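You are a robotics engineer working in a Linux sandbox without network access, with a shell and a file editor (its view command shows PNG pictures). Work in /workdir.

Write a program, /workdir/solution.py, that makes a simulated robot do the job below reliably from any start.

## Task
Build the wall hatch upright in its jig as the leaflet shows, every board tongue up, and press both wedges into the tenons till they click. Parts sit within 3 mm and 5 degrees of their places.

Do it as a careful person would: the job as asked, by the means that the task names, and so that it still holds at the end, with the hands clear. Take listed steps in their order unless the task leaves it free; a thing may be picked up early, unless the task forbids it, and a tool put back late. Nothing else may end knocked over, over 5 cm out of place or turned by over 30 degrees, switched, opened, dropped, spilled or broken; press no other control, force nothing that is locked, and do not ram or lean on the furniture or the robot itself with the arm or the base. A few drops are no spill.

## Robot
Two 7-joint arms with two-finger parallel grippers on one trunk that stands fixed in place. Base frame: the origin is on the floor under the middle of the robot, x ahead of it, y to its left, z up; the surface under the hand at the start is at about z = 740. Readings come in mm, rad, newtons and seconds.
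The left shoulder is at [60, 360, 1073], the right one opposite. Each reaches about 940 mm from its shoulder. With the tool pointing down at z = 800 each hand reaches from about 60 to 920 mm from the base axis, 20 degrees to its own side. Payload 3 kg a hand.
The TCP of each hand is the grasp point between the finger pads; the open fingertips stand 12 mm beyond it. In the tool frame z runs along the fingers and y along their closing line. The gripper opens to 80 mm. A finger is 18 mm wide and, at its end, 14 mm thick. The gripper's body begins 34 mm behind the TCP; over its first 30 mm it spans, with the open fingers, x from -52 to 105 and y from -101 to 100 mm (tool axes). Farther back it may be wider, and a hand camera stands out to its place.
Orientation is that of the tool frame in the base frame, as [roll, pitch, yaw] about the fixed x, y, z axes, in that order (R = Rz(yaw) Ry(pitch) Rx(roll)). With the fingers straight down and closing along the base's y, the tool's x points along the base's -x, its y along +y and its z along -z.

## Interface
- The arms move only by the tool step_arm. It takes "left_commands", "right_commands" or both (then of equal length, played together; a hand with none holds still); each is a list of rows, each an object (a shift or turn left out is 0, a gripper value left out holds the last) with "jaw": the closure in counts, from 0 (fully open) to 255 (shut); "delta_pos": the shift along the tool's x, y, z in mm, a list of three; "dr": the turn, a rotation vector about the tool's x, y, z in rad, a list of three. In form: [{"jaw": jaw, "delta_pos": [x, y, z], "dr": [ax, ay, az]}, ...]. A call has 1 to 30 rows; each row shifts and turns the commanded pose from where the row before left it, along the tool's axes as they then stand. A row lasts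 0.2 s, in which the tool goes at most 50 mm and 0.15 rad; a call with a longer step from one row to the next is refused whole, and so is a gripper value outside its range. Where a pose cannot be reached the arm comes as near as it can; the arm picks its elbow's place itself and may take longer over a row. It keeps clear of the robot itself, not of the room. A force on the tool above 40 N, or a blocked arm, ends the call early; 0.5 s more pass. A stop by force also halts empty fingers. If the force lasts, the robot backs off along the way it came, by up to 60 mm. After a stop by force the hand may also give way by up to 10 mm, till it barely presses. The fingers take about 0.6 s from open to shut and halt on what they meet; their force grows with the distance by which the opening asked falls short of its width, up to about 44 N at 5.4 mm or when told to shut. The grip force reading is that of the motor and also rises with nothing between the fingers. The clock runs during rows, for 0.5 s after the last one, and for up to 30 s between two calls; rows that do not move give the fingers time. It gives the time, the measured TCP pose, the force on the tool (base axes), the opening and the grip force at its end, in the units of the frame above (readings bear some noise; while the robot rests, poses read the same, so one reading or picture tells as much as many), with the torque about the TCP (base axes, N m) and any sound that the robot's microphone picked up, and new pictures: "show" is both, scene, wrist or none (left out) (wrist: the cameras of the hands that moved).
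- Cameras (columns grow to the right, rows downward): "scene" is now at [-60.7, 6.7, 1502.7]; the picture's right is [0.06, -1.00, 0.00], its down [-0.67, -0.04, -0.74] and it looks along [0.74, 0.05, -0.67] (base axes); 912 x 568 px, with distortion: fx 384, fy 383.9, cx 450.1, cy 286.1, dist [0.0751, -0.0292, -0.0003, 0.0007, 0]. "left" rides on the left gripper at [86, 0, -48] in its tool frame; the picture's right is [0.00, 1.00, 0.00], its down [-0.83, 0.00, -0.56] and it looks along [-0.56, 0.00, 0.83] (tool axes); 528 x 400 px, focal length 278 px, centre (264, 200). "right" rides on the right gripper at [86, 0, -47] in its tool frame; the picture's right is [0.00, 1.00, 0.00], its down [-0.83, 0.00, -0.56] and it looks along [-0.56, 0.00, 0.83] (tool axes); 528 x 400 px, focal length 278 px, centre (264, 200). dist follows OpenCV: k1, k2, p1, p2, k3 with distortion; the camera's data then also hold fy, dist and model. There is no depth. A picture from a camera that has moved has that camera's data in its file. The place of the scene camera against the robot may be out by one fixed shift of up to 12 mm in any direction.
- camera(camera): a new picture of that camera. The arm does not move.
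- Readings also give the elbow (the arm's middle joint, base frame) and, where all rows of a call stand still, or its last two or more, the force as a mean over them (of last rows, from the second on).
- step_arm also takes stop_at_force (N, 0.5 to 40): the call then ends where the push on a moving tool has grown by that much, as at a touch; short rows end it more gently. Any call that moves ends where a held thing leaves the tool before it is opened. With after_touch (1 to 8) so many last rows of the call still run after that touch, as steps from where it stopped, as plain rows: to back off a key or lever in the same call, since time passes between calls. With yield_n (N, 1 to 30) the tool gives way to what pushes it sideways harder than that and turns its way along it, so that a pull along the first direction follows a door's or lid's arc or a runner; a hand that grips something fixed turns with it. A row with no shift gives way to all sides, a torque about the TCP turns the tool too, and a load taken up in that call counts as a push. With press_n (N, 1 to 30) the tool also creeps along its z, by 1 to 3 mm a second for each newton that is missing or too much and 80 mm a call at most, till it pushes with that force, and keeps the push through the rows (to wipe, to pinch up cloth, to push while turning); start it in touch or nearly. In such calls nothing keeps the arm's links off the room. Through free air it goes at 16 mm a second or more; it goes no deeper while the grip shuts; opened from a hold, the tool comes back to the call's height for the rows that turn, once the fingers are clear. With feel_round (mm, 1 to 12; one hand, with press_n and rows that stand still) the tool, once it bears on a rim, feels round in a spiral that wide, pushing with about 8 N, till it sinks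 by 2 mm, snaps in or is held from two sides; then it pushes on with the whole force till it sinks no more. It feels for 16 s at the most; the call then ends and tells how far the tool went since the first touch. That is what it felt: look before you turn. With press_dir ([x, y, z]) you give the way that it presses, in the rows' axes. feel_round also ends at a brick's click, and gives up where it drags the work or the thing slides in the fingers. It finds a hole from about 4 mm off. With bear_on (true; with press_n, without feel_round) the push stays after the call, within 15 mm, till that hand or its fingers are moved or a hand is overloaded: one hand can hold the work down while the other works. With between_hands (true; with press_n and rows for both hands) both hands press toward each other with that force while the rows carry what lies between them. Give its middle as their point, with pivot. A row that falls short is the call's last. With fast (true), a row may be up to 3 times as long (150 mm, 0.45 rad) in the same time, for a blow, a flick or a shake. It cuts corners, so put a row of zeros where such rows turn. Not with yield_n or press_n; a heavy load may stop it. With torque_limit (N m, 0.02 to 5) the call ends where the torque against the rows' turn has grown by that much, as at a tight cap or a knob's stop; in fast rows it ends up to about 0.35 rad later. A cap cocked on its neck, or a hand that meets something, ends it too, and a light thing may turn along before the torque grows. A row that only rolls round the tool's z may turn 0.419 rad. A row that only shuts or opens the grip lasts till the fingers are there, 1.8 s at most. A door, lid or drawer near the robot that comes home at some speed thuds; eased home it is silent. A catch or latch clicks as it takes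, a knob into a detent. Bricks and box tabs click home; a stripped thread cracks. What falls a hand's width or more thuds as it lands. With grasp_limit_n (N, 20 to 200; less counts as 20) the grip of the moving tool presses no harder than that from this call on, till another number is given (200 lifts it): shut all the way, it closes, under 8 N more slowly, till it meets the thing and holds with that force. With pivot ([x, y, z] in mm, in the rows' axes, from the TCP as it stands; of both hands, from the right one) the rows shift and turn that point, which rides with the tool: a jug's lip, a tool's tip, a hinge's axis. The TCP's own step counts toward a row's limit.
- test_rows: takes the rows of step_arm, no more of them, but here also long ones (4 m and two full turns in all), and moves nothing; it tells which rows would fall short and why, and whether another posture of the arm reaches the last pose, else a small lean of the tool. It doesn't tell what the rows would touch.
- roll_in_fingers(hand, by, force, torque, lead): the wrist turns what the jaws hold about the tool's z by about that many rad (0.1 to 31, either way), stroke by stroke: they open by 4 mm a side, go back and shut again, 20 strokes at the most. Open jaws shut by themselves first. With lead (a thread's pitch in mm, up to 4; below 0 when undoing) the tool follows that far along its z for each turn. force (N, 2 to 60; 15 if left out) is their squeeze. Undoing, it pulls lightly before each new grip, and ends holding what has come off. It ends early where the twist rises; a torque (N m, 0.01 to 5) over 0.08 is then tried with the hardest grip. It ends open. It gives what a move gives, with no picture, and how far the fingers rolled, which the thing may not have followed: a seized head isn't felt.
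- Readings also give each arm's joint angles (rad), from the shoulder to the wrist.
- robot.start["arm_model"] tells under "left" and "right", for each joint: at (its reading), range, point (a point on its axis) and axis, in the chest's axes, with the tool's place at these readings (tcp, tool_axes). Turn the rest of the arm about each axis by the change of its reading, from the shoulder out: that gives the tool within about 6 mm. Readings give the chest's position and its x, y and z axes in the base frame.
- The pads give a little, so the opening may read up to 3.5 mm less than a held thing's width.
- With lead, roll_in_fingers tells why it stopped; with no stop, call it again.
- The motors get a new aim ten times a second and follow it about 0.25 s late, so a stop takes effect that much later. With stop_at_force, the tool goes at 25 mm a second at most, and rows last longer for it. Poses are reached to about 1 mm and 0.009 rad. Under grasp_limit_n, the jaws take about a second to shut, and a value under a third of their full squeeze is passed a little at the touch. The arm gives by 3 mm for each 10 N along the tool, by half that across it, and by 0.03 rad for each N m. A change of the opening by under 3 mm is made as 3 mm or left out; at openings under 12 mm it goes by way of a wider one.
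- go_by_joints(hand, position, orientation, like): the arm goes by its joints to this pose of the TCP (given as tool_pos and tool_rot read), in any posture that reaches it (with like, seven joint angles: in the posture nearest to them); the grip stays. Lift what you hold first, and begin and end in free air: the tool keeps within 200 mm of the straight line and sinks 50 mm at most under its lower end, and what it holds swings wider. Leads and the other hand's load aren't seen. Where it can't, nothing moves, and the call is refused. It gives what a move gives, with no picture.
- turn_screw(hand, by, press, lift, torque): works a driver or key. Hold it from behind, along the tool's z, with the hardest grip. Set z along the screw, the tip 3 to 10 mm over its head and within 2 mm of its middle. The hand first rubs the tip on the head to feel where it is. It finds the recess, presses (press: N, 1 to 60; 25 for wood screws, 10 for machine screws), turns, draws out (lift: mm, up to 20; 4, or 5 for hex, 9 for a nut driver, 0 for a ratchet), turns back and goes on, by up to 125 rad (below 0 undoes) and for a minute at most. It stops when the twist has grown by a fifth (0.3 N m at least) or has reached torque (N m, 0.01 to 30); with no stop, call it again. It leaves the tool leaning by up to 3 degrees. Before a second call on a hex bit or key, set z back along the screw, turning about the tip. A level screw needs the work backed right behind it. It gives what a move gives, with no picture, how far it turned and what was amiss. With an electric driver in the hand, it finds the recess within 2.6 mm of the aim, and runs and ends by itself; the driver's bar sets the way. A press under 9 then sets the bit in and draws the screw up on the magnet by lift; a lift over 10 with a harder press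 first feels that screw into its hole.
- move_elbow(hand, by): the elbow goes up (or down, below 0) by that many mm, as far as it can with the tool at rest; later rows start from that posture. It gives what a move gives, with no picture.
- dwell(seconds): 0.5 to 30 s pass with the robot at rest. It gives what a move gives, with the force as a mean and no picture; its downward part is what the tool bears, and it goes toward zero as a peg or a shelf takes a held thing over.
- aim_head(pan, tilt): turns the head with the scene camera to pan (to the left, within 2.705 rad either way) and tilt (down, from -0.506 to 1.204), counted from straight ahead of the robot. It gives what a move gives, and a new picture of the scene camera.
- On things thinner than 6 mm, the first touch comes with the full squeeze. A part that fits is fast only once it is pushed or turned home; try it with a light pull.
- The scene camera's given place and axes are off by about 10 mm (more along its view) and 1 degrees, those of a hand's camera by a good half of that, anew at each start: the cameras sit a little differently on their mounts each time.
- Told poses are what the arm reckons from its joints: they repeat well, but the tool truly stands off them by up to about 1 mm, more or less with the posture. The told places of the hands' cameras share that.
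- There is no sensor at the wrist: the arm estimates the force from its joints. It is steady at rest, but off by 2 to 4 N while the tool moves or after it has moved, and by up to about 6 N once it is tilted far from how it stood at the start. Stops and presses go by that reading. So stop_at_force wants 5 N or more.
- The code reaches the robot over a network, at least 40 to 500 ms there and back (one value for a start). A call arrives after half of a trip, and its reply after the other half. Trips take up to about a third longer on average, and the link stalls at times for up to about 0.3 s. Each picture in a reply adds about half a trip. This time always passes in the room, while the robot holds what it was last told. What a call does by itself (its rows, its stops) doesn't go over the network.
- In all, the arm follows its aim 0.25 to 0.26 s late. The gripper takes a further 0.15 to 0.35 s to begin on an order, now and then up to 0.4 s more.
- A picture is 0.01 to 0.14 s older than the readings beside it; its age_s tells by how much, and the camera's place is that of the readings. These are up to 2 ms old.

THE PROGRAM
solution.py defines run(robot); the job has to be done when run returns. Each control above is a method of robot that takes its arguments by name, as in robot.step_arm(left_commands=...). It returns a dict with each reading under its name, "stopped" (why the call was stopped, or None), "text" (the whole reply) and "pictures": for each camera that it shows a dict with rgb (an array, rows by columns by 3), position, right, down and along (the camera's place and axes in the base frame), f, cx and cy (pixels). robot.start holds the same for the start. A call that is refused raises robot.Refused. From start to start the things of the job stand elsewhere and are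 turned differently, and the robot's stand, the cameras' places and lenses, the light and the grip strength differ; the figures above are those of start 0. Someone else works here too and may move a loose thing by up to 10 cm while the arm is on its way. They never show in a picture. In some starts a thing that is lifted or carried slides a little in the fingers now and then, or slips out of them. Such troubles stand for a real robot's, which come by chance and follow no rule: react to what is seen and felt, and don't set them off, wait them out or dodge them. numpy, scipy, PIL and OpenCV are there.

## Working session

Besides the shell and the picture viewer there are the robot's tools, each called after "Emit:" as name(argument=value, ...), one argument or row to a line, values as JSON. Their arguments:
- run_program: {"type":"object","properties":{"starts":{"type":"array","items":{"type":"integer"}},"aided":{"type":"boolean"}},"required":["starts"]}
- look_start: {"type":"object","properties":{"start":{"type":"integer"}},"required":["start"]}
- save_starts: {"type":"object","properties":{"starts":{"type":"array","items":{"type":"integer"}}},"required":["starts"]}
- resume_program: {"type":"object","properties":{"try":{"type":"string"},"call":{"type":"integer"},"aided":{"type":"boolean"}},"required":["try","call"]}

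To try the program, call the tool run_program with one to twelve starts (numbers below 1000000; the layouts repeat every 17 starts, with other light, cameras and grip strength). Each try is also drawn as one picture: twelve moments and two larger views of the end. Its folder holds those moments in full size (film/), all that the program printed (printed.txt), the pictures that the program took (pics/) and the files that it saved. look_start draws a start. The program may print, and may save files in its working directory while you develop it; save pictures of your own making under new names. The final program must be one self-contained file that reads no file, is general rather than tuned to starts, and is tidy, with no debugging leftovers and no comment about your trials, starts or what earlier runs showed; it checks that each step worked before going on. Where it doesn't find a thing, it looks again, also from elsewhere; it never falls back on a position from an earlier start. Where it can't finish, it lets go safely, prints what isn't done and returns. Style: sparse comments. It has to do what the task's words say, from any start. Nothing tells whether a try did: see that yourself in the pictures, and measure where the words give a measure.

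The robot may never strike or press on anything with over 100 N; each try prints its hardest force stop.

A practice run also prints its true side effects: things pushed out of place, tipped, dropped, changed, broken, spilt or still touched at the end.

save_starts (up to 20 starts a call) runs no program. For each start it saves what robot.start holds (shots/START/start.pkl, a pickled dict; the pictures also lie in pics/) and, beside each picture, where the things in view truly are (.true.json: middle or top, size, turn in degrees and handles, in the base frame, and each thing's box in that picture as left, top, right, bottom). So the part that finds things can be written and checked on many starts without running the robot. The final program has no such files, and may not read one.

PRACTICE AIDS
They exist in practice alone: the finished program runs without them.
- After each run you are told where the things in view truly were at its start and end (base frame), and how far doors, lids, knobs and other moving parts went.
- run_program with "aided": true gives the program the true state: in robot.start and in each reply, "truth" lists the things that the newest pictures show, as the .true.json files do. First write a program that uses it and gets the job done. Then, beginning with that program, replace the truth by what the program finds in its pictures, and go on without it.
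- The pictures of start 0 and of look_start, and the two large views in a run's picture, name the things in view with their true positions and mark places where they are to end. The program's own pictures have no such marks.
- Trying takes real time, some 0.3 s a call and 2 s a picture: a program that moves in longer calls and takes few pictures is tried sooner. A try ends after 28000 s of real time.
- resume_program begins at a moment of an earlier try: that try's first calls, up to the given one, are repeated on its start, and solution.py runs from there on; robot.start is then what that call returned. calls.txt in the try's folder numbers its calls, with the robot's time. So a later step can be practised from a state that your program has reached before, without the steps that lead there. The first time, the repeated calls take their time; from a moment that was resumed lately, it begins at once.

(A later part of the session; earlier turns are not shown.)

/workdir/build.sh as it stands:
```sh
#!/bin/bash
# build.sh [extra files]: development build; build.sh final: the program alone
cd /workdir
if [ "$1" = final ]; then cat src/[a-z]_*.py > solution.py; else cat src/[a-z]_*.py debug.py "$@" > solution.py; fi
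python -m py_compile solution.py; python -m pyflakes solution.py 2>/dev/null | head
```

```bash
cd /workdir && cat src/f_plan.py src/g_move.py
```

```text
# ---------------------------------------------------------------- planning

HOVER, SLACK, HANDOVER_COST = 55, 9, 4.0


def line(A, B, spacing=16):
    """Poses from just after A to B, which differ by a shift."""
    n = int(1 + norm(B[:3, 3] - A[:3, 3]) / spacing)
    return [A + (B - A) * (i + 1) / n for i in range(n)]


def swept(boxes, distance):
    """The tool's boxes, stretched over a move back along its axis."""
    half = abs(boxes[..., :3, :3]).sum(-1) + Z * distance / 2
    result = np.zeros_like(boxes)
    result[..., [0, 1, 2], [0, 1, 2]], result[..., 3] = half, boxes[..., 3] - np.append(Z * distance / 2, 0)
    return result


def hands_for(widths):
    shapes = {w: hand_boxes(w + SLACK) for w in set(widths)}
    return np.array([shapes[w] for w in widths])


def tilted(tools, degrees):
    """Tool poses tipped out of the closing plane, so that the wrist comes nearer to the robot."""
    axes = unit(np.cross(tools[..., :3, 1], Z))
    axes *= np.where(axes[..., 1:2] > 0, -1, 1)
    result = tools.copy()
    result[..., :3, :3] = Rotation.from_rotvec(axes * degrees, degrees=True).as_matrix() @ tools[..., :3, :3]
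    return result


def way_out(tools, rise):
    """Where the open hand goes from a placed part: up, or back if it came from the side."""
    result = tools.copy()
    result[..., :3, 3] += np.where(tools[..., 2, 2, None] < -0.6, Z * rise, -45 * tools[..., :3, 2])
    return result


class Seat:
    """A place in the hatch. The part goes from a staging point to above its place, then down by depth."""

    def __init__(self, name, kind, place, depth, supports, staging=(0, 0, 14), falls=(0,)):
        self.name, self.kind, self.place, self.depth, self.supports = name, kind, place, depth, supports
        self.staging, self.falls = np.array(staging), falls

    def path(self, flip, fall):
        goal = self.place() @ flip
        above = shift(0, 0, self.depth + 4) @ goal
        staging = shift(*self.staging) @ above
        return np.array([staging] + line(staging, above) + line(above, shift(0, 0, fall) @ goal))


class Planner:
    """Finds grips, postures and free ways among the things on the bench."""

    def __init__(self, robot):
        self.arms = left, right = Arm(robot, 'left'), Arm(robot, 'right')
        left.other, right.other = right, left
        self.things, self.table, self.front = [], 740.0, 600.0
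        self.unexplored = [box((950, 1400), 900, (self.table, self.table + 280))]

    @property
    def bench(self):
        return box((-400, 1400), 900, (0, self.table))

    def missing(self):
        return PARTS - collections.Counter(t.kind for t in self.things)

    def obstacles(self, *but):
        room = [self.bench, box(200, 200, (0, 1700)), box((1160, 1400), 900, (0, 2000)), *self.unexplored]
        if self.missing():
            room.append(box((self.front - 40, 1400), 900, (0, self.table + 60)))
        return np.concatenate([room] + [t.boxes for t in self.things if t not in but])

    @staticmethod
    def rate(arm, paths, on_tool, fixed, least=1.0, ample=7.0):
        """Cost and starting posture for each straight tool path (n, m, 4, 4); infinite where it can't be done."""
        costs, starts = np.full(len(paths), np.inf), np.zeros((len(paths), 7))
        on_tool = np.broadcast_to(on_tool, (len(paths), *on_tool.shape[-3:]))
        n = np.nonzero(arm.within_reach(paths).all(1))[0]
        room = np.full(len(paths), ample)
        for step in paths.swapaxes(0, 1)[::-1]:
            if len(n):
                room[n] = np.minimum(room[n], clearance(step[n, None] @ on_tool[n], fixed, ample))
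                n = n[room[n] > least]
        if not len(n):
            return costs, starts
        first, good = arm.postures(paths[n, 0])
        n, first = np.repeat(n, good.shape[1])[good.ravel()], first[good]
        q, strain, room = first, arm.strain(first), room[n]
        for step in paths.swapaxes(0, 1):
            if len(n):
                q, good = arm.solve(step[n], q, 4)
                room = np.minimum(room, clearance(arm.boxes(q, HAND[:0]), fixed, ample))
                strain = np.maximum(strain, arm.strain(q))
                n, first, q, strain, room = (v[good & (room > least)] for v in (n, first, q, strain, room))
        total = strain + (1 - room / ample) + 0.02 * norm(first - arm.q, axis=1)
        order = np.argsort(-total)
        costs[n[order]], starts[n[order]] = total[order], first[order]
        return costs, starts

    def rate_picks(self, arm, part, tilt, least):
        tools = tilted(part.pose @ part.kind.grips, tilt)
        n = np.nonzero(tools[:, 2, 2] < -0.55)[0]
        paths = np.stack([shift(0, 0, h) @ tools[n] for h in np.linspace(HOVER, 0, 4)], 1)
        costs, starts = np.full(len(tools), np.inf), np.zeros((len(tools), 7))
        costs[n], starts[n] = self.rate(arm, paths, hands_for(part.kind.widths[n] + tilt / 2), self.obstacles(part), least)
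        return costs, starts

    def rate_placings(self, arm, part, seat, grips, widths):
        """For each grip the best way to the seat: cost, starting posture and (flip, fall)."""
        ways, results = list(itertools.product(part.kind.flips, seat.falls)), []
        for flip, fall in ways:
            paths = seat.path(flip, fall) @ grips[:, None]
            if not fall:
                paths = np.concatenate([paths, way_out(paths[:, -1:], 0)], 1)
            costs, starts = self.rate(arm, paths, hands_for(widths), self.obstacles(part))
            results.append((costs + fall / 40, starts))
        costs, starts = (np.array(v) for v in zip(*results))
        best = costs.argmin(0)
        return costs.min(0), starts[best, np.arange(len(grips))], [ways[i] for i in best]

    @staticmethod
    def room_beside(kind, grip, width):
        """Cost of each of a kind's grips for its nearness to a hand that already holds the part."""
        gap = clearance(kind.grips[:, None] @ swept(hands_for(kind.widths), HOVER),
                        grip @ swept(hand_boxes(width + SLACK), HOVER), 25.0)
        return np.where(gap > 6, 1 - gap / 25, np.inf)

    def costs_to_go(self, seats, part):
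        """Yields what each grip of each arm costs from there on, allowing one more handover each time."""
        kind = part.kind
        costs = {arm: kind.costs + np.min([self.rate_placings(arm, part, seat, kind.grips, kind.widths)[0]
                                           for seat in seats], 0) for arm in self.arms}
        for _ in range(3):
            yield costs
            before, costs = costs, dict(costs)
            for arm in self.arms:
                takers = before[arm.other]
                for i in np.argsort(takers + RANDOM.exponential(0.7, len(takers)))[:12]:
                    if np.isfinite(takers[i]):
                        beside = self.room_beside(kind, kind.grips[i], kind.widths[i])
                        costs[arm] = np.minimum(costs[arm], kind.costs + beside + takers[i] + HANDOVER_COST)

    def plan_pick(self, parts, seats):
        """The best of (part, arm, number of the grip, tilt, posture above it)."""
        for tilt, least in ((0, 1.0), (7, 1.0), (11, 1.0), (15, 1.0), (0, -3.0), (22, -3.0)):
            picks = {(part, arm): self.rate_picks(arm, part, tilt, least) for part in parts for arm in self.arms}
            if all(np.isinf(costs).all() for costs, _ in picks.values()):
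                continue
            for to_go in self.costs_to_go(seats, parts[0]):
                part, arm = min(picks, key=lambda k: (picks[k][0] + to_go[k[1]]).min())
                costs = picks[part, arm][0] + to_go[arm]
                if np.isfinite(costs.min()):
                    return part, arm, costs.argmin(), tilt, picks[part, arm][1][costs.argmin()]
        raise Trouble(f'no way to take a {parts[0].kind.name} to its place')

    def plan_handover(self, giver, seats):
        """The part's pose in the air, the number of the taker's grip, and both arms' postures."""
        part, kind, taker = giver.load, giver.load.kind, giver.other
        beside, fixed = self.room_beside(kind, giver.grip, giver.width), self.obstacles(part)
        poses = np.tile(np.eye(4), (1500, 1, 1))
        poses[:, :3, :3] = Rotation.random(len(poses), RANDOM).as_matrix()
        middles = RANDOM.uniform([self.front + 20, -90, self.table + 130], [self.front + 110, 90, self.table + 300], (len(poses), 3))
        poses[:, :3, 3] = middles - poses[:, :3, :3] @ kind.middle
        poses = poses[clearance(poses[:, None] @ kind.hull, fixed) > 30]
        backs = np.array([shift(0, 0, -d) for d in np.linspace(0, HOVER, 3)])
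        poses = poses[(poses @ giver.grip)[:, 2, 2] < 0.2]
        giving, q_giver = self.rate(giver, (poses @ giver.grip)[:, None] @ backs, hand_boxes(giver.width), fixed, 15, 30)
        for to_go in self.costs_to_go(seats, part):
            costs = to_go[taker] + beside
            for i in np.argsort(costs)[:min(6, np.isfinite(costs).sum())]:
                taking, q_taker = self.rate(taker, (poses @ kind.grips[i])[:, None] @ backs[::-1], hand_boxes(60), fixed, 15, 30)
                total = giving + taking
                for n in np.argsort(total)[:min(10, np.isfinite(total).sum())]:
                    if clearance(taker.boxes(q_taker[n], HAND), giver.boxes(q_giver[n], HAND)) > 25:
                        return poses[n], i, q_giver[n], q_taker[n]
        raise Trouble(f'no way to pass the {kind.name} to the other hand')

    def plan_rest(self, arm):
        """A tool pose that lays the load on a free spot of the bench, and the posture above it."""
        kind, fixed = arm.load.kind, self.obstacles(arm.load)
        poses = []
        for _ in range(800):
            x, y, yaw = RANDOM.uniform([self.front + 40, -500, 0], [self.front + 300, 500, 360])
            pose = shift(x, y) @ turn(Z, yaw) @ turn(Y, 90) @ turn(Z, 90 * RANDOM.integers(4)) @ inv(kind.core)
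            lowest = min(carry(B, CORNERS)[:, 2].min() for B in pose @ kind.hull)
            poses.append(shift(0, 0, self.table - lowest + RANDOM.choice([2, 2, 15, 30])) @ pose)
        poses = np.array(poses)
        poses = poses[clearance(poses[:, None] @ kind.hull, fixed[1:]) > 20]
        paths = np.stack([shift(0, 0, h) @ poses @ arm.grip for h in (HOVER, 0)], 1)
        costs, starts = self.rate(arm, paths, hand_boxes(arm.width + SLACK), fixed)
        costs += (poses @ kind.hull[0])[:, 2, 3] / 5
        if np.isinf(costs.min(initial=np.inf)):
            raise Trouble(f'no place to put the {kind.name} down')
        return paths[costs.argmin(), 1], starts[costs.argmin()]

    def plan_route(self, arm, goal):
        """Postures from here to the goal, with free straight ways in joint space between them."""
        fixed, on_tool = np.concatenate([self.obstacles(arm.load), arm.other.body]), arm.on_tool
        ends = np.array([arm.q, goal])

        def room(q):
            gap = clearance(arm.boxes(q, on_tool), fixed, 25.0)
            if arm.load:
                middle = arm.reach(q) @ inv(arm.grip) @ np.append(arm.load.kind.middle, 1)
                gap = np.minimum(gap, middle[:, 0] - self.front + 25)
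            return gap

        def length(a, b):
            return norm((a - b) * [1, 1, 0.7, 0.7, 0.4, 0.4, 0.2], axis=-1)

        def free(a, b):
            a, b = np.broadcast_arrays(a, b)
            n, steps = np.arange(len(a)), int(4 + 45 * length(a, b).max(initial=0))
            for shares in np.array_split(RANDOM.permutation(steps + 1) / steps, 6):
                q = a[n, None] + shares[:, None] * (b - a)[n, None]
                needed = np.minimum(22, (tight + 35 * length(q[:, :, None], ends)).min(2))
                n = n[(room(q.reshape(-1, 7)).reshape(needed.shape) > needed).all(1)]
            return n

        tight = np.minimum(room(ends), 14) - 1.5
        if len(free(ends[:1], ends[1:])):
            return ends
        for spread in (0.25, 0.4, 0.6, 0.3, 0.8):
            blend = np.clip(RANDOM.uniform(-0.4, 1.4, (240, 1)), 0, 1)
            vias = arm.q + blend * (goal - arm.q) + spread * RANDOM.uniform(0.3, 1, (240, 1)) * RANDOM.normal(size=(240, 7))
            vias = np.clip(vias, arm.low + 0.1, arm.high - 0.1)
            vias = vias[room(vias) > 22]
            first, last = vias[free(arm.q, vias)], vias[free(goal, vias)]
            a, b = np.repeat(first, len(last), 0), np.tile(last, (len(first), 1))
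            order = np.argsort(length(arm.q, a) + length(a, b) + length(b, goal) + 0.2 * (a != b).any(1))[:600]
            for batch in np.array_split(order, 10):
                for i in batch[free(a[batch], b[batch])]:
                    return np.array([arm.q, a[i], b[i], goal])
        return None


class Mover(Planner):
    """Carries out planned moves."""

    def travel(self, arm, q, pose):
        self.make_room(arm, q)
        route = self.plan_route(arm, q)
        if route is None and not arm.other.load:
            self.park(arm.other)
            route = self.plan_route(arm, q)
        if route is None:
            raise Trouble(f'no free way for the {arm.name} arm')
        stops = []
        for a, b in itertools.pairwise(route):
            stops += list(np.linspace(a, b, 1 + int(np.ceil((abs(b - a) * [1, 1, 1, 1, 0.6, 0.6, 0.4]).max() / 0.8)))[1:])
        for stop in stops[:-1]:
            arm.swing(stop, arm.reach(stop))
        arm.swing(q, pose)

    def make_room(self, arm, q):
        if not arm.other.load and clearance(arm.boxes(q, arm.on_tool), arm.other.body, 60) < 35:
            self.park(arm.other)

    def park(self, arm):
        pose = aimed((self.front - 110, 430 * arm.side, self.table + 330), -Z, Y)
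        if norm(arm.pose - pose) > 5:
            costs, starts = self.rate(arm, pose[None, None], arm.on_tool, self.obstacles(arm.load))
            if np.isfinite(costs[0]) and self.plan_route(arm, starts[0]) is not None:
                self.travel(arm, starts[0], pose)

    def viewpoints(self, arm, target, outlooks, keep_clear=HAND[:0]):
        """The reachable ones of some camera poses, as (cost, posture, tool pose).

        An outlook is (distance, swing, rise, roll); the swing counts from the robot's side of the target toward the arm's.
        """
        tools = []
        for distance, swing, rise, roll in outlooks:
            way = carry(turn(Z, -swing * arm.side) @ turn(Y, rise), -X)
            tools.append(aimed(target + distance * way, -way, -Z) @ turn(Z, roll) @ inv(arm.mount))
        fixed = np.concatenate([self.obstacles(), keep_clear])
        costs, starts = self.rate(arm, np.array(tools)[:, None], hand_boxes(80), fixed, 20, 40)
        return [option for option in zip(costs, starts, tools) if np.isfinite(option[0])]

    def post(self, arm, options):
        """Takes an empty hand to the best viewpoint that there is a way to; tells whether it got there."""
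        for _, q, tool in sorted(options, key=lambda option: option[0])[:3]:
            try:
                if q is not None:
                    self.travel(arm, q, tool)
                    if arm.width < 75:
                        arm.jaws(80)
                return True
            except Lost:
                raise
            except Trouble:
                continue
        return False
```

```bash
cd /workdir && cat src/h_eyes.py src/i_job.py
```

```text
# ---------------------------------------------------------------- looking

CALIBRATION = ((0, 80, (0,)), (55, 42, (0,)), (0, 55, (180,)), (0, 75, (90, 270)), (-25, 45, (0,)))
AROUND = ((0, 82, (0, 180)), (-35, 55, (0, 180)), (0, 48, (0, 180)), (55, 55, (0, 180)))
SLIDE_IN_FINGERS, ARM_ERROR, PLAY = ((4, 0.5, 3), (0.8, 2.5, 0.8)), (1.2, 0.15), ((0.25, 0.25, 0.1), 0.15)


class Eyes(Mover):
    """Finds the things on the bench and keeps track of them."""

    def __init__(self, robot):
        super().__init__(robot)
        self.robot, self.jig, self.placed = robot, None, {}

    def loose(self, *kinds):
        held = [arm.load for arm in self.arms]
        return [t for t in self.things if t.kind in (kinds or PARTS) and t not in [*self.placed.values(), *held]]

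    def look(self, arm, target, distance, sides):
        return [arm.shoot() for swing, rise, rolls in sides
                if self.post(arm, self.viewpoints(arm, target, [(distance, swing, rise, roll) for roll in rolls]))]

    def spot_jig(self):
        for pan in (0, 0.5, -0.5):
            picture = self.robot.aim_head(pan=pan, tilt=0.75)['pictures']['scene']
            lens = np.array([[picture['f'], 0, picture['cx']], [0, picture['f'], picture['cy']], [0, 0, 1]])
            straight = cv2.undistort(picture['rgb'], lens, np.array(picture.get('dist', [0] * 5), float))
            view = View({**picture, 'rgb': straight}, told_pose(picture), HAND[:0])
            view.bench_tint = bench_tint(view, self.table)
            if jig := find_fixture([view], JIG, [], self.table):
                return jig
        raise Trouble('the jig is nowhere to be seen')

    def calibrate(self, arm):
        """Works out where the jig stands and how the arm's camera really sits, from several views of the jig."""
        views, tools = [], []
        for distance, side in itertools.product((320, 280, 360), CALIBRATION):
            for view in self.look(arm, self.jig.middle, distance, [side]):
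                views.append(view)
                tools.append(arm.pose)
            if len(views) < 4 or side is not CALIBRATION[-1]:
                continue
            arm.bench_tint = bench_tint(views[0], self.table)
            for view, tool in zip(views, tools):
                view.pose, view.bench_tint = tool @ arm.mount, arm.bench_tint
            if jig := find_fixture(views, JIG, [], self.table):
                doubts = [Doubt(((6, 6, 1), (0, 0, 2)), (jig, jig.pose)), Doubt((7, 0.6), *((view, view.pose) for view in views))]
                fit(views, [jig], doubts + [Doubt((0.5, 0.1), pair) for pair in zip(views, tools)], [])
                if evidence(views, jig, []).convinces:
                    mount = np.mean([inv(tool) @ view.pose for view, tool in zip(views, tools)], 0)
                    arm.mount = aimed(mount[:3, 3], mount[:3, 2], mount[:3, 1])
                    self.jig.pose = jig.pose
                    return views
        raise Trouble(f'the {arm.name} camera does not make out the jig')

    def survey(self):
        for arm in self.arms:
            self.park(arm)
        self.jig = self.spot_jig()
        self.things.append(self.jig)
        views = []
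        for arm in self.arms:
            views += self.calibrate(arm)
            views += self.look(arm, self.jig.middle + 320 * arm.side * Y, 380, AROUND)
            self.park(arm)
        self.table = self.jig.boxes[0, 2, 3] - JIG.size[2] / 2
        for kind in NESTS:
            if fixture := find_fixture(views, kind, self.things, self.table):
                fit(views, [fixture], [Doubt(((3, 3, 0.3), (0, 0, 1.5)), (fixture, fixture.pose))], self.things)
                self.things.append(fixture)
        self.find_missing(views)
        self.map_bench(views)

    def map_bench(self, views):
        """Finds the bench's front edge, and fences off whatever is not plain bench behind the jig."""
        grid = bench_grid(self.table)
        free = (from_above(views, PALE, self.table)[0] > 1) | (depth_in(grid + 5 * Z, [B for t in self.things for B in t.boxes]) > -25)
        free = cv2.medianBlur(np.uint8(free), 15) > 0
        x, y = grid[:, 0, 0], grid[0, :, 1]
        self.front = np.median(x[free.argmax(0)][free.any(0)]) + 40
        backs = np.where(free | (x < self.jig.middle[0] + 100)[:, None], x[-1], x[:, None]).min(0)
        self.unexplored = [box((backs[n].min(), 1400), (y[n[0]], y[n[-1]] + CELL), (0, self.table + 280))
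                           for n in np.array_split(np.arange(len(y)), 16)]

    def find_missing(self, views, likely=()):
        """Looks for the missing parts in the places made for them, then anywhere on the bench."""
        places = [(kinds, t.pose @ pose) for t in self.things for kinds, pose in NESTS.get(t.kind, ())] + list(likely)
        guesses = {Thing(kinds[0], pose): kinds for kinds, pose in places if set(kinds) & set(self.missing())}
        guesses = {guess: kinds for guess, kinds in guesses.items() if all(norm(t.middle - guess.middle) > 10 for t in self.things)}
        for guess, kinds in guesses.items():
            others = self.things + [other for other in guesses if other is not guess]
            readings = {identify(views, Thing(kind, guess.pose), [kind], others) for kind in kinds if kind in self.missing()}
            self.things += [thing for thing in readings if evidence(views, thing, others).convinces][:1]
        region = box((self.front - 50, 1150), 750, (self.table - 5, self.table + 340))
        while self.missing() and (thing := find_part(views, list(self.missing()), self.things, self.bench, region)):
            self.things.append(thing)

    def search(self, near, likely):
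        """Looks round the bench, from a point outward, until every part is accounted for."""
        middle = self.jig.middle
        near = np.clip(near, middle - [150, 500, 0], middle + [120, 500, 0])
        spots = sorted((middle + [x, y, 0] for x in (-100, 120) for y in (-450, -150, 150, 450)), key=lambda spot: norm(spot - near))
        for spot in [near, *spots]:
            views = []
            for arm in self.arms:
                if (spot - middle)[1] * arm.side > -160:
                    views += self.look(arm, spot, RANDOM.uniform(320, 380), AROUND)
            for part in self.loose():
                before = part.pose
                refit(views, part, self.things)
                verdict = evidence(views, part, self.things)
                if verdict.speaks_against and verdict.long_edges > 0:
                    self.things.remove(part)
                elif not verdict.convinces:
                    part.pose = before
            if len(views) > 1:
                self.find_missing(views, likely)
            if not self.missing():
                return
        raise Unfinishable('can not find the ' + ' and the '.join(kind.name for kind in self.missing()))

    def check_pick(self, arm, part):
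        view = arm.shoot()
        fit([view], [part], [Doubt(((2, 2, 0.8), (0.6, 0.6, 1)), (part, frame(part.middle)))], self.things, tries=12)
        if not evidence([view], part, self.things)._replace(short_edges=np.nan).convinces:
            raise Lost(part)

    def watch(self, observer, part, references, doubts, views, tolerance, keep_clear=HAND[:0], at_least=0):
        """Adds views until they should tell, within the tolerance, where a part's marks are against the nearest references."""
        marks = carry(part.pose, part.kind.marks)
        things = [part] + [t for t in references if t in self.things]
        nearest = [max(things[1:], key=lambda t: depth_in(mark, t.boxes), default=references[0]) for mark in marks]
        G = np.concatenate([motion(mark[None], part, doubts) - motion(mark[None], other, doubts) for mark, other in zip(marks, nearest)])

        def spread(*more):
            H = np.eye(G.shape[2]) + sum(information(view, things, doubts, self.things) for view in more) + known
            return np.sqrt((G @ inv(H) * G).sum((1, 2)).max())

        def in_sight(view):
            eye, (_, shown) = view.pose[:3, 3], view.project(around)
            blockers = np.concatenate([view.blockers] + [t.boxes for t in self.things if t not in things])
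            return (shown & ~hidden(eye, around, blockers)).mean() - norm(eye - marks.mean(0)) / 1000

        around = (marks[:, None] + 15 * CORNERS).reshape(-1, 3)
        for count in range(max(2, at_least)):
            known = sum(information(view, things, doubts, self.things) for view in views)
            if count >= at_least and spread() < tolerance:
                return
            options = []
            if clearance(observer.body, keep_clear) > 20:
                options.append((max(spread(observer.view_from(observer.pose, observer.width)) / tolerance, 0.8) - 0.1, None, None))
            if not options or options[0][0] > 0.9 or count or at_least > 1:
                outlooks = [(130 + RANDOM.uniform(0, 18) ** 2, RANDOM.uniform(-50, 90), RANDOM.uniform(10, 75),
                             RANDOM.choice([0, 0, 0, 90, 180, 270])) for _ in range(300)]
                found = [(observer.view_from(tool, 80), cost, q, tool)
                         for cost, q, tool in self.viewpoints(observer, marks.mean(0) - 10 * Z, outlooks, keep_clear)]
                found.sort(key=lambda option: 0.03 * option[1] - in_sight(option[0]) + RANDOM.uniform(0, 0.3))
                options = options[:not count] + [(max(spread(view) / tolerance, 0.8) + 0.03 * cost, q, tool)
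                                                 for view, cost, q, tool in found[:30]]
            if self.post(observer, options):
                views.append(observer.shoot())

    def play_of(self, supports):
        return [Doubt(PLAY, (t, t.pose)) for t in supports if t is not self.jig]

    def measure(self, arm, supports=(), tolerance=2.8, keep_clear=None, stay=False):
        """Finds how the load sits in the hand, and against its supports; with stay, the other hand keeps its place."""
        part, own = arm.load, arm.shoot()
        views, keep_clear = [own] + [arm.other.shoot() for _ in range(stay)], arm.body if keep_clear is None else keep_clear
        doubts = [Doubt(SLIDE_IN_FINGERS, (part, arm.pose)), Doubt(ARM_ERROR, (part, arm.pose), (own, arm.pose)), *self.play_of(supports)]
        for attempt in range(1 if stay else 3):
            if not stay:
                self.watch(arm.other, part, supports or [own], doubts, views, tolerance, keep_clear, 2 * bool(attempt))
            before = {owner: owner.pose for owner in (*supports, *views)}
            readings = []
            for pose in self.poses_in_hand(arm, views):
                for owner in before:
                    owner.pose = before[owner]
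                part.pose = pose
                fit(views, [part, *supports], doubts + [wobble(view) for view in views], self.things)
                verdict = evidence(views, part, self.things)
                readings.append((verdict.odds - 15 * bool(readings), verdict, {t: t.pose for t in (part, *supports)}))
                if verdict.convinces and not verdict.short_edges < 0.42:
                    break
            _, verdict, poses = max(readings, key=lambda reading: reading[0])
            for owner, pose in (before | poses if verdict.convinces else before).items():
                owner.pose = pose
            if verdict.convinces:
                return arm.hold(part)
        part.pose = arm.pose @ inv(arm.grip)
        raise Trouble(f'can not make out the {part.kind.name} in the {arm.name} hand')

    def poses_in_hand(self, arm, views):
        """Yields the expected pose of the load, then others that the pictures suggest."""
        yield arm.pose @ inv(arm.grip)
        taken = np.concatenate([t.boxes for t in self.things if t is not arm.load and t.kind.colour == arm.load.kind.colour] + [HAND[:0]])
        seeds = np.array([arm.pose @ turn(Y, a) @ shift(0, 0, z) @ inv(arm.grip) for a in range(-80, 81, 2) for z in range(-9, 10, 3)])
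        yield from best_guesses([Clues(view, arm.load.kind.colour, taken) for view in views], arm.load.kind, seeds, count=3)

    def locate_seated(self, part, supports, observer):
        """Measures a part that was let go in its seat."""
        doubts = [Doubt(((1, 1, 4), (1.2, 0.6, 0.6)), (part, part.pose @ frame(part.kind.marks.mean(0)))), *self.play_of(supports)]
        views, expected = [], part.pose
        for attempt in range(2):
            self.watch(observer, part, supports, doubts, views, 1.3, observer.other.body, 1 + attempt)
            part.pose = expected
            fit(views, [part, *supports], doubts + [wobble(view) for view in views], self.things)
            if evidence(views, part, self.things).convinces:
                return
        raise Lost(part)


# ---------------------------------------------------------------- the job

ENTRY, SEATED = 12, 1.8


def level(pose, like):
    """The pose's place and long axis, upright and heading as the other pose."""
    return aimed(pose[:3, 3], Z, pose[:3, 1] * np.sign(pose[:3, 1] @ like[:3, 1]))


class Job(Eyes):
    def steps(self):
        """The leaflet's steps; the seats within one may be filled in any order."""
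        placed = self.placed

        def on_rail(y, flip):
            return lambda: level(placed['bottom rail'].pose, self.jig.pose) @ shift(0, y, RAIL_HEIGHT) @ turn(Z, flip)

        def between_stiles(z):
            def place():
                left, right = (carry(placed[name].pose, [0, TENON_Y, STILE_BODY]) for name in stiles)
                return aimed((left + right) / 2 + Z * z, Z, left - right)
            return place

        def in_tenon(name):
            return lambda: level(placed[name].pose @ shift(0, TENON_Y, STILE_BODY + HEAD - 20), self.jig.pose)

        stiles = ['left stile', 'right stile']
        yield [Seat('bottom rail', TONGUED_RAIL, lambda: self.jig.pose, JIG_WALL, [])]
        yield [Seat(name, STILE, on_rail(s * (MORTISE_Y + TENON_Y), 90 + 90 * s), FOOT, ['bottom rail'])
               for name, s in zip(stiles, (1, -1))]
        for n, kind in enumerate([PALE_BOARD] * 4 + [SLOTTED_BOARD, PALE_BOARD]):
            depth = STILE_BODY - n * BOARD_HEIGHT
            yield [Seat(f'board {n + 1}', kind, between_stiles(-depth), depth, stiles, (-40, 0, 1), (0, 20, 40) if n < 3 else (0,))]
        yield [Seat('top rail', GROOVED_RAIL, between_stiles(0), HEAD, stiles)]
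        yield [Seat(name.replace('stile', 'wedge'), WEDGE, in_tenon(name), 20, [name, 'top rail']) for name in stiles]

    def supports(self, seat):
        return [self.placed[name] for name in seat.supports] or [self.jig]

    def pick(self, seats):
        part, arm, i, tilt, q = self.plan_pick(self.loose(seats[0].kind), seats)
        grip, width, above = part.kind.grips[i], part.kind.widths[i], shift(0, 0, HOVER)
        self.travel(arm, q, above @ tilted(part.pose @ grip, tilt))
        arm.jaws(width + tilt / 2 + SLACK)
        self.check_pick(arm, part)
        tool = tilted(part.pose @ grip, tilt)
        arm.slide(above @ tool, stride=15)
        arm.slide(tool, stop_at_force=12)
        if norm((arm.pose - tool)[:3, 3]) < 3:
            arm.jaws(0)
            if -3.5 < arm.width - width < 2 + tilt / 2:
                arm.load, arm.grip = part, grip
                arm.slide(above @ tool, stride=12)
                return arm
            arm.jaws(width + SLACK)
        arm.slide(above @ tool)
        raise Lost(part)

    def hand_over(self, giver, seats):
        part, taker = giver.load, giver.other
        pose, i, q_giver, q_taker = self.plan_handover(giver, seats)
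        grip, width, back = part.kind.grips[i], part.kind.widths[i], shift(0, 0, -HOVER)
        self.travel(giver, q_giver, pose @ giver.grip)
        self.travel(taker, q_taker, pose @ grip @ back)
        taker.jaws(width + SLACK + 6)
        self.measure(giver, stay=True)
        tool = part.pose @ grip
        if gap_between(part, pose) > 15:
            return
        taker.slide(tool @ back, stride=15)
        if taker.slide(tool, stop_at_force=12):
            taker.jaws(0)
            if abs(taker.width - width) < 3:
                taker.hold(part)
                giver.load = None
                giver.jaws(giver.width + SLACK + 6)
                giver.slide(giver.aim @ back)
                return
            taker.jaws(width + SLACK + 6)
        taker.slide(tool @ back)

    @staticmethod
    def lower(arm, height, force):
        """Lowers the tool to a height or a touch; gives what is left of the way."""
        if arm.aim[2, 3] > height:
            arm.slide(shift(0, 0, height - arm.aim[2, 3]) @ arm.aim, stop_at_force=force)
        return arm.pose[2, 3] - height

    def insert(self, arm, seat, q, flip, fall):
        part, supports = arm.load, self.supports(seat)
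        staging = seat.path(flip, fall)[0]
        self.travel(arm, q, staging @ arm.grip)
        body = arm.boxes(arm.q, arm.on_tool, arm.pose)
        way = np.concatenate([body] + [shift(*-seat.staging) @ shift(0, 0, z) @ body for z in (0, -seat.depth / 2, -seat.depth)])
        self.measure(arm, supports, 0.8, way)
        if gap_between(part, staging) > 8:
            return
        staging, goal = seat.path(flip, fall)[0] @ arm.grip, seat.place() @ flip @ arm.grip
        above = shift(0, 0, seat.depth + 4) @ goal
        arm.slide(staging, stride=10)
        arm.heard = ''
        try:
            if not (arm.slide(above, stop_at_force=10) and self.enter(arm, seat, goal[2, 3], fall)):
                arm.slide(shift(0, 0, above[2, 3] - arm.aim[2, 3]) @ arm.aim, stride=10)
                arm.slide(staging)
                return
            arm.load, part.pose = None, seat.place() @ flip
            arm.jaws(arm.width + SLACK + 3)
        finally:
            if not arm.load:
                arm.slide(way_out(arm.aim, above[2, 3] - arm.aim[2, 3]))
        self.confirm(seat, part, arm.other, clicked(arm))

    def enter(self, arm, seat, bottom, fall):
        """Takes the load down into its seat, feeling for the way where it is caught; tells whether it can be let go."""
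        part, grip = arm.load, arm.grip
        if self.lower(arm, bottom + seat.depth - ENTRY, 9) > 3:
            arm.feel_in(-Z)
            if self.lower(arm, bottom + seat.depth - ENTRY, 9) > 3:
                return False
        if len(part.kind.marks) > 1:
            expected = carry(part.pose, part.kind.marks)
            try:
                self.measure(arm, self.supports(seat), stay=True)
            except Lost:
                raise
            except Trouble:
                return False
            if (carry(part.pose, part.kind.marks) - expected)[:, 2].max() > 5:
                return False
        if self.lower(arm, bottom + (fall or -3), 16) + fall > 50:
            return False
        if part.kind is WEDGE and not fall and not clicked(arm):
            self.lower(arm, bottom - 12, 30)
        return True

    def confirm(self, seat, part, observer, click=False):
        """Checks that a part sits in its seat, pressing it home where it stands proud."""
        for attempt in range(4):
            self.locate_seated(part, self.supports(seat), observer)
            place = min((seat.place() @ flip for flip in part.kind.flips), key=lambda pose: norm(pose - part.pose))
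            heights = (carry(part.pose, part.kind.marks) - carry(place, part.kind.marks))[:, 2]
            if gap_between(part, shift(0, 0, heights.mean()) @ place) > 8:
                break
            if heights.max() < SEATED and (click or part.kind is not WEDGE):
                self.placed[seat.name] = part
                return
            if attempt < 3:
                presser = self.press_home(part, part.kind.marks[heights.argmax()], heights.max())
                click, observer = click or clicked(presser), presser.other
        raise Trouble(f'the {seat.name} is not in its place')

    def press_home(self, part, mark, proud):
        """Presses a part down with shut fingertips, as near to a mark as they can get."""
        top = max(carry(B, CORNERS)[:, 2].max() for B in part.kind.hull)
        shares, leans = np.transpose(list(itertools.product((1, 0.75, 0.5, 0.25, 0), both((0, 15, 30)))))
        tools = np.array([part.pose @ aimed((0, mark[1] * (share if len(part.kind.marks) > 1 else 1), top), -Z, closing)
                          @ turn(Y, lean) @ shift(0, 0, -13 - abs(lean) / 6)
                          for closing in (X, -X, Y, -Y) for share, lean in zip(shares, leans)])
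        paths = np.stack([shift(0, 0, h) @ tools for h in (HOVER, 20, -proud)], 1)
        options = []
        for arm in self.arms:
            costs, starts = self.rate(arm, paths, hand_boxes(0), self.obstacles(part))
            costs += np.tile(3 * (1 - shares) + abs(leans) / 20, 4)
            options.append((costs.min(), arm, starts[costs.argmin()], paths[costs.argmin()]))
        cost, arm, q, path = min(options, key=lambda option: option[0])
        if np.isinf(cost):
            raise Trouble(f'the {part.kind.name} is out of reach of the fingertips')
        arm.jaws(0)
        self.travel(arm, q, path[0])
        arm.heard = ''
        self.lower(arm, path[-1][2, 3] - 12, 30 if part.kind is WEDGE else 18)
        arm.slide(path[0])
        return arm

    def advance(self, seats):
        """One go at getting a part nearer to one of the seats."""
        arm = next((arm for arm in self.arms if arm.load), None)
        if not arm:
            for seat, part in itertools.product(seats, self.loose(seats[0].kind)):
                if gap_between(part, seat.place()) < 8:
                    return self.confirm(seat, part, self.arms[part.middle[1] < 0])
            arm = self.pick(seats)
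        self.measure(arm)
        options = [(seat, *self.rate_placings(arm, arm.load, seat, arm.grip[None], [arm.width])) for seat in seats]
        seat, costs, starts, ways = min(options, key=lambda option: option[1][0])
        if np.isfinite(costs[0]):
            self.insert(arm, seat, starts[0], *ways[0])
        else:
            self.hand_over(arm, seats)

    def fill(self, step):
        """Keeps at one step of the leaflet until its seats are filled."""
        near, reason = self.jig.middle, 'it does not go in'
        for _ in range(12 * len(step)):
            seats = [seat for seat in step if seat.name not in self.placed]
            if not seats:
                return
            try:
                if self.missing():
                    self.search(near, [((seat.kind,), seat.place()) for seat in seats])
                self.advance(seats)
            except Lost as lost:
                near, reason = lost.thing.middle, lost
                self.things.remove(lost.thing)
            except Trouble as trouble:
                reason = trouble
        if any(seat.name not in self.placed for seat in step):
            raise Unfinishable(f'gave up on the {step[0].kind.name}: {reason}')

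    def let_go(self):
        """Puts down what the hands still hold and takes them clear."""
        for arm in self.arms:
            with contextlib.suppress(Trouble):
                if arm.load:
                    tool, q = self.plan_rest(arm)
                    self.travel(arm, q, shift(0, 0, HOVER) @ tool)
                    self.lower(arm, tool[2, 3] - 2, 8)
                    arm.load = None
                    arm.jaws(arm.width + SLACK)
                    arm.slide(way_out(arm.aim, HOVER))
        for arm in self.arms:
            with contextlib.suppress(Trouble):
                self.park(arm)


def clicked(arm):
    return 'snap' in arm.heard or 'click' in arm.heard


def run(robot):
    job = Job(robot)
    try:
        job.survey()
        for step in job.steps():
            job.fill(step)
    except (Trouble, Unfinishable, robot.Refused) as reason:
        undone = [seat.name for step in job.steps() for seat in step if seat.name not in job.placed]
        print(f'Stopped, {reason}. Not done: {", ".join(undone)}.')
    else:
        print('The hatch is built and both wedges have clicked.')
    job.let_go()
```

```bash
cd /workdir && cat debug.py lg.sh tools.py data.py mont.py
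```

```text
# ======== development harness (not part of the final program)
import pickle, builtins, time, traceback
_log = open('log.txt', 'w', buffering=1)
np.set_printoptions(precision=2, suppress=True, linewidth=250)
def log(*a): builtins.print(*a, file=_log)
def print(*a): log(*a); builtins.print(*a)
def six(T): return np.r_[T[:3, 3], np.degrees(rotation_vector(T[:3, :3]))].round(1)
class D: calls = 0; job = None; truth = None; clock = 0; events = []; t0 = time.process_time()
def brief(x):
    if isinstance(x, Thing): return f'{x.kind.name}{x.middle.round(1)}'
    if isinstance(x, (Arm, Seat, Kind)): return x.name
    if isinstance(x, Evidence): return 'E(%d %.2f %.2f %.2f)' % x
    if isinstance(x, np.ndarray): return str(x[:3, 3].round(1)) if x.shape == (4, 4) else str(x.round(1)) if x.size < 4 else '.'
    if isinstance(x, (list, tuple)): return '[' + ' '.join(brief(y) for y in x[:3]) + (f' ..{len(x)}]' if len(x) > 3 else ']')
    if isinstance(x, float): return '%.1f' % x
    return str(x) if isinstance(x, (int, str, bool, type(None))) else '.'
def traced(cls, name, after=False):
    f = getattr(cls, name); static = isinstance(cls.__dict__.get(name), staticmethod)
    def g(*a, **k):
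        head = name + ' ' + ' '.join(brief(x) for x in (*a[0 if static or cls is Arm else 1:], *k.values()))
        if not after: log('>', D.calls, head)
        try: r = f(*a, **k)
        except Exception as e:
            if not getattr(e, 'told', 0):
                e.told = 1; log('!!', D.calls, name, type(e).__name__, e); D.events.append(f'{D.calls}:{name}:{e}')
                if not isinstance(e, (Trouble, Unfinishable)): log(traceback.format_exc())
            raise
        if after: log('=', D.calls, head, '->', brief(r))
        return r
    setattr(cls, name, staticmethod(g) if static else g)
for n in 'survey calibrate search find_missing pick hand_over insert confirm press_home check_pick locate_seated let_go'.split(): traced(Job, n)
for n in 'lower enter'.split(): traced(Job, n, True)
_feel = Arm.feel_in
def feel_in(self, down): D.events.append(f'{D.calls}:feel {self.load.kind.name}'); _feel(self, down)
Arm.feel_in = feel_in
_measure = Job.measure
def measure(self, arm, *a, **k):
    log('>', D.calls, 'measure', arm.name, brief(a[:2]), k); g = arm.grip; t = time.process_time()
    try: _measure(self, arm, *a, **k)
    except Trouble as e:
        if not getattr(e, 'told', 0): e.told = 1; log('!!', e); D.events.append(f'{D.calls}:measure:{e}')
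        raise
    log('  in hand change', six(inv(arm.grip) @ g), brief(arm.load), '%.1fs' % (time.process_time() - t))
    for t in D.truth or []:
        if norm(arm.load.middle - t['centre']) < 15: log('   truth', t['name'], t['centre'], t['yaw'], t['tilt'])
Job.measure = measure
_evidence = evidence
def evidence(views, thing, others):
    r = _evidence(views, thing, others); log('   ', len(views), 'views', brief(thing), brief(r)); return r
_confirm = Job.confirm
def confirm(self, seat, part, *a):
    _confirm(self, seat, part, *a); log('PLACED', seat.name, six(inv(seat.place()) @ part.pose), 'cpu %.0f' % (time.process_time() - D.t0))
Job.confirm = confirm
class Spy:
    def __init__(s, robot): s.robot, s.start, s.Refused = robot, robot.start, robot.Refused
    def __getattr__(s, name):
        def f(**k):
            SABOTAGE(s, name, k)
            try: r = getattr(s.robot, name)(**k)
            except s.Refused as e: log('REFUSED', name, e); D.events.append(f'{D.calls}:refused'); raise
            D.calls += 1; D.clock = r['clock']
            odd = {a: b for a, b in r.items() if a not in s.start and 'mean' not in a and 'allow' not in a and a != 'truth'}
            if name == 'camera':
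                D.truth = r.get('truth'); J = D.job
                p = dict(r['pictures'][k['camera']]); p['rgb'] = cv2.imencode('.png', p['rgb'])[1]
                pickle.dump(dict(cam=k['camera'], picture=p, truth=D.truth, things=[(t.kind.name, t.pose) for t in J.things],
                    arms={a.name: dict(q=a.q, pose=a.pose, width=a.width, mount=a.mount, tint=a.bench_tint, load=J.things.index(a.load) if a.load else None) for a in J.arms}),
                    open('%03d_%s.pkl' % (D.calls, k['camera']), 'wb'))
                log('     ', D.calls, 'shot', k['camera'])
            else:
                h = k.get('hand') or ('left' if 'left_commands' in k else 'right')
                log('     ', D.calls, r['clock'], h[0], name[:4], r[h + '_tool_pos'], 'w', r[h + '_width'], r[h + '_wrist_force'], np.array(r[h + '_joint angles']), str(odd or '')[:260])
                if name == 'go_by_joints' and r['stopped']: D.events.append(f'{D.calls}:BUMP {r["stopped"][:40]}')
            return r
        return f
_init = Job.__init__
def init(self, robot): D.job = self; _init(self, robot)
Job.__init__ = init
_run = run
def SABOTAGE(spy, name, k): pass
def run(robot):
    try: _run(Spy(robot))
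    finally: print('calls', D.calls, 'clock', D.clock, 'cpu %.0f' % (time.process_time() - D.t0), '; '.join(e[:70] for e in D.events[:14]))
#!/bin/bash
# lg.sh rundir : compact log
sed -E 's/ +/ /g; s/\[ /[/g' $1/log.txt | cut -c1-${2:-190}
import numpy as np, pickle, cv2, sys, glob
np.set_printoptions(precision=2, suppress=True, linewidth=200)
def source(names=None):
    return ''.join(open(f).read() for f in sorted(glob.glob('/workdir/src/[a-y]_*.py')) if names is None or f.split('/')[-1][0] in names)
def scene_proj(p,P):
    C=np.array([p['right'],p['down'],p['along']]).T
    q=(P-np.array(p['position']))@C; xy=q[:,:2]/q[:,2:]
    if 'dist' in p:
        r2=(xy**2).sum(1,keepdims=True); d=p['dist']; xy=xy*(1+d[0]*r2+d[1]*r2*r2)
    return xy*p['f']+[p['cx'],p['cy']], q[:,2]>20
CUBE=np.array([[x,y,z] for x in(-1,1) for y in(-1,1) for z in(-1,1)],float)
def draw_boxes(im,p,boxes,k=2,col=(255,0,0)):
    for B in boxes:
        uv,ok=scene_proj(p,CUBE@B[:3,:3].T+B[:3,3])
        for i in range(8):
            for j in range(i):
                if bin(i^j).count('1')==1 and ok[i] and ok[j]: cv2.line(im,tuple((uv[i]*k).astype(int).tolist()),tuple((uv[j]*k).astype(int).tolist()),col,1,cv2.LINE_AA)
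from tools import *
import time, json
t=time.time(); exec(source('abcde')); 
LYING = np.array([[0, 0, 1., 0], [0, -1, 0, 0], [1, 0, 0, 0], [0, 0, 0, 1]])
KIND={'tongued rail':TONGUED_RAIL,'grooved rail':GROOVED_RAIL,'grooved stile':STILE,'pale hatch board':PALE_BOARD,'slotted hatch board':SLOTTED_BOARD,'tenon wedge':WEDGE}
BYNAME={k.name:k for k in [JIG,HOLDER,RACK,*KIND.values()]}
class R: pass
r=R(); r.start=pickle.load(open('shots/0/start.pkl','rb')); CH={a:Chain(r.start,a) for a in('left','right')}
def load(f,mounts=None):
    d=pickle.load(open(f,'rb')); p=d['picture']
    B=np.concatenate([CH[n].boxes(a['q'],hand_boxes(a['width'])[:6 if n==d['cam'] else None],a['pose'])[:6 if n==d['cam'] else None] for n,a in d['arms'].items()])
    cam=aimed(p['position'],p['along'],p['down'])
    v=View(p,cam,B); v.d=d; v.name=f
    if d['cam']!='scene':
        v.tool=d['arms'][d['cam']]['pose']; v.told=inv(v.tool)@cam
        if mounts: v.pose=v.tool@mounts[d['cam']]
        key=(f.rsplit('/',1)[0],d['cam'])
        if key not in TINT:
            TINT[key]=0; TINT[key]=np.median(load(sorted(glob.glob(key[0]+f'/*calib_{key[1]}.pkl'))[0]).tints.reshape(-1,2),0)
        v.bench_tint=TINT[key]
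    return v
TINT={}
def draw(v,things,k=2,others=None,crop=None):
    im=cv2.resize(np.ascontiguousarray(v.rgb[...,::-1]),None,fx=k,fy=k,interpolation=cv2.INTER_CUBIC)
    for t in things:
        px=v.outline(t,things if others is None else others,12/k).pixels
        for p in px: cv2.circle(im,tuple((((p+.5)*k-.5)*16).round().astype(int).tolist()),10,(0,255,255) if t.kind is JIG else (255,0,0),-1,cv2.LINE_AA,4)
    return im
def grid(ims,cols,out='v/a.png'):
    ims=list(ims)
    while len(ims)%cols: ims.append(ims[0]*0)
    cv2.imwrite(out,np.vstack([np.hstack(ims[i:i+cols]) for i in range(0,len(ims),cols)]))
def six(T): return np.r_[T[:3,3],np.degrees(rotation_vector(T[:3,:3]))]
class Dims:
    """joint estimate of plane offsets over many fitted groups"""
    def __init__(s,kinds,mirror):
        s.keys={}; s.idx={}; s.dual={}
        for k in kinds:
            ids=np.zeros((len(k.points),2),int)
            for i,(p,f) in enumerate(zip(k.points,k.faces)):
                for j in(0,1):
                    n=f[j].copy(); d=n@p
                    for a in mirror.get(k.name,()):
                        if n[a]<-1e-6: n[a]*=-1
                    ids[i,j]=s.keys.setdefault((k.name,*(n.round(2)+0).tolist(),round(float(d),1)),len(s.keys))
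            s.idx[k]=ids; s.dual[k]=inv(np.concatenate([k.faces,k.tangents[:,None]],1))[:,:,:2]
        n=len(s.keys); s.H=np.zeros((n,n)); s.g=np.zeros(n); s.c=np.zeros(n); s.hit=np.zeros(n)
    def add(s,views,things,doubts,others=()):
        Js=[];Ks=[];W=[];G=[]
        for view,thing in itertools.product(views,things):
            points,pixels,normals,slopes=view.outline(thing,{*things,*others})[:4]
            if not len(points): continue
            J=np.zeros((len(points),len(doubts),6))
            for (i,doubt),(owner,sign) in itertools.product(enumerate(doubts),((thing,1),(view,-1))):
                if owner in doubt.frames:
                    F=doubt.frames[owner]; push=sign*slopes@F[:3,:3]
                    J[:,i]+=np.hstack([push,np.cross(carry(inv(F),points),push)])*doubt.spread
            K=np.zeros((len(points),len(s.keys)))
            odds,gaps=agreement(np.zeros(len(points)),*view.edges_near(pixels,normals,3),.9)
            w=odds/(MISS+odds.sum(1,keepdims=True))
            if thing.kind in s.idx:
                loc=carry(inv(thing.pose),points); n=((loc[:,None]-thing.kind.points)**2).sum(2).argmin(1)
                d=((slopes@thing.pose[:3,:3])[:,:,None]*s.dual[thing.kind][n]).sum(1)
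                for j in(0,1):
                    K[np.arange(len(n)),s.idx[thing.kind][n,j]]+=d[:,j]; np.add.at(s.c,s.idx[thing.kind][n,j],1); np.add.at(s.hit,s.idx[thing.kind][n,j],w.sum(1))
            Js.append(J.reshape(len(J),-1)); Ks.append(K); W.append(w.sum(1)); G.append((w*gaps).sum(1))
        J,K,W,G=map(np.concatenate,(Js,Ks,W,G))
        A=(J.T*W)@J+np.eye(J.shape[1]); B=(J.T*W)@K
        s.H+=(K.T*W)@K-B.T@np.linalg.solve(A,B); s.g+=K.T@G
    def report(s,least=30):
        H=s.H+np.eye(len(s.g))*(s.c*.01+1); x=np.linalg.solve(H,s.g); e=np.sqrt(np.diag(inv(H)))
        for k,i in sorted(s.keys.items()):
            if s.c[i]>least: print(k,'%+.2f +-%.2f n%d hit %.2f'%(x[i],e[i],s.c[i],s.hit[i]/s.c[i]))

def world(v):
    return [Thing(BYNAME[n],p) for n,p in v.d['things']]+[Thing(HOLDER,shift(660,0,740)),Thing(RACK,shift(770,-305,740))]
import sys,pickle,cv2,numpy as np
out=sys.argv[1]; cols=int(sys.argv[2]); k=float(sys.argv[3]); ims=[]
for f in sys.argv[4:]:
    if f.endswith('.pkl'): im=np.ascontiguousarray(pickle.load(open(f,'rb'))['picture']['rgb'][...,::-1])
    else: im=cv2.imread(f)
    im=cv2.resize(im,(int(528*k),int(400*k)),interpolation=cv2.INTER_CUBIC if k>1 else cv2.INTER_AREA)
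    cv2.putText(im,f.split('/')[-1][:-4],(4,14),0,.45,(0,0,255),1,cv2.LINE_AA); ims.append(im)
while len(ims)%cols: ims.append(ims[0]*0)
cv2.imwrite(out,np.vstack([np.hstack(ims[i:i+cols]) for i in range(0,len(ims),cols)]))
```

```bash
cd /workdir && ./build.sh
```

```text
(no output)
```

Emit:
run_program(
  starts=[1],
  aided=true,
)

```text
start 1: the program crashed; ended at 10 s after 6 calls; force stops 0; side effects: none; picture: runs/016_start1/film.png
truly, at the start (base frame, mm): tongued rail middle [824.0, 213.0, 760.0], turned -3.0 degrees; grooved rail middle [827.0, 440.0, 757.0], turned -16.0 degrees; grooved stile middle [752.0, 277.0, 753.0], turned -90.0 degrees; grooved stile middle [781.0, 338.0, 753.0], turned -86.0 degrees; pale hatch board middle [645.0, -305.0, 769.0], turned -90.0 degrees; pale hatch board middle [695.0, -305.0, 769.0], turned -90.0 degrees; pale hatch board middle [795.0, -305.0, 769.0], turned -90.0 degrees; pale hatch board middle [845.0, -305.0, 769.0], turned -90.0 degrees; slotted hatch board middle [745.0, -305.0, 769.0], turned -90.0 degrees; pale hatch board middle [895.0, -305.0, 769.0], turned -90.0 degrees; tenon wedge middle [660.0, 25.0, 765.0], turned -90.0 degrees; tenon wedge middle [660.0, -25.0, 765.0], turned -90.0 degrees
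truly, at the end (base frame, mm): tongued rail middle [824.0, 213.0, 760.0], turned -3.0 degrees; grooved rail middle [827.0, 440.0, 757.0], turned -16.0 degrees; grooved stile middle [752.0, 277.0, 753.0], turned -90.0 degrees; grooved stile middle [781.0, 338.0, 753.0], turned -86.0 degrees; pale hatch board middle [645.0, -305.0, 769.0], turned -90.0 degrees; pale hatch board middle [695.0, -305.0, 769.0], turned -90.0 degrees; pale hatch board middle [795.0, -305.0, 769.0], turned -90.0 degrees; pale hatch board middle [845.0, -305.0, 769.0], turned -90.0 degrees; slotted hatch board middle [745.0, -305.0, 769.0], turned -90.0 degrees; pale hatch board middle [895.0, -305.0, 769.0], turned -90.0 degrees; tenon wedge middle [660.0, 25.0, 765.0], turned -90.0 degrees; tenon wedge middle [660.0, -25.0, 765.0], turned -90.0 degrees
calls 6 clock 10.1 cpu 0 6:calibrate:'clock'
Traceback (most recent call last):
  File "solution.py", line 1756, in run
    try: _run(Spy(robot))
         ~~~~^^^^^^^^^^^^
  File "solution.py", line 1664, in run
    job.survey()
    ~~~~~~~~~~^^
  File "solution.py", line 1696, in g
    try: r = f(*a, **k)
             ~^^^^^^^^^
  File "solution.py", line 1280, in survey
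    views += self.calibrate(arm)
             ~~~~~~~~~~~~~~^^^^^
  File "solution.py", line 1696, in g
    try: r = f(*a, **k)
             ~^^^^^^^^^
  File "solution.py", line 1255, in calibrate
    for view in self.look(arm, self.jig.middle, distance, [side]):
                ~~~~~~~~~^^^^^^^^^^^^^^^^^^^^^^^^^^^^^^^^^^^^^^^^
  File "solution.py", line 1237, in look
    return [arm.shoot() for swing, rise, rolls in sides
            ~~~~~~~~~^^
  File "solution.py", line 434, in shoot
    self.picture = self.take_in(self.robot.camera(camera=self.name))['pictures'][self.name]
                                ~~~~~~~~~~~~~~~~~^^^^^^^^^^^^^^^^^^
  File "solution.py", line 1735, in f
    D.calls += 1; D.clock = r['clock']
                            ~^^^^^^^^^
KeyError: 'clock'
```

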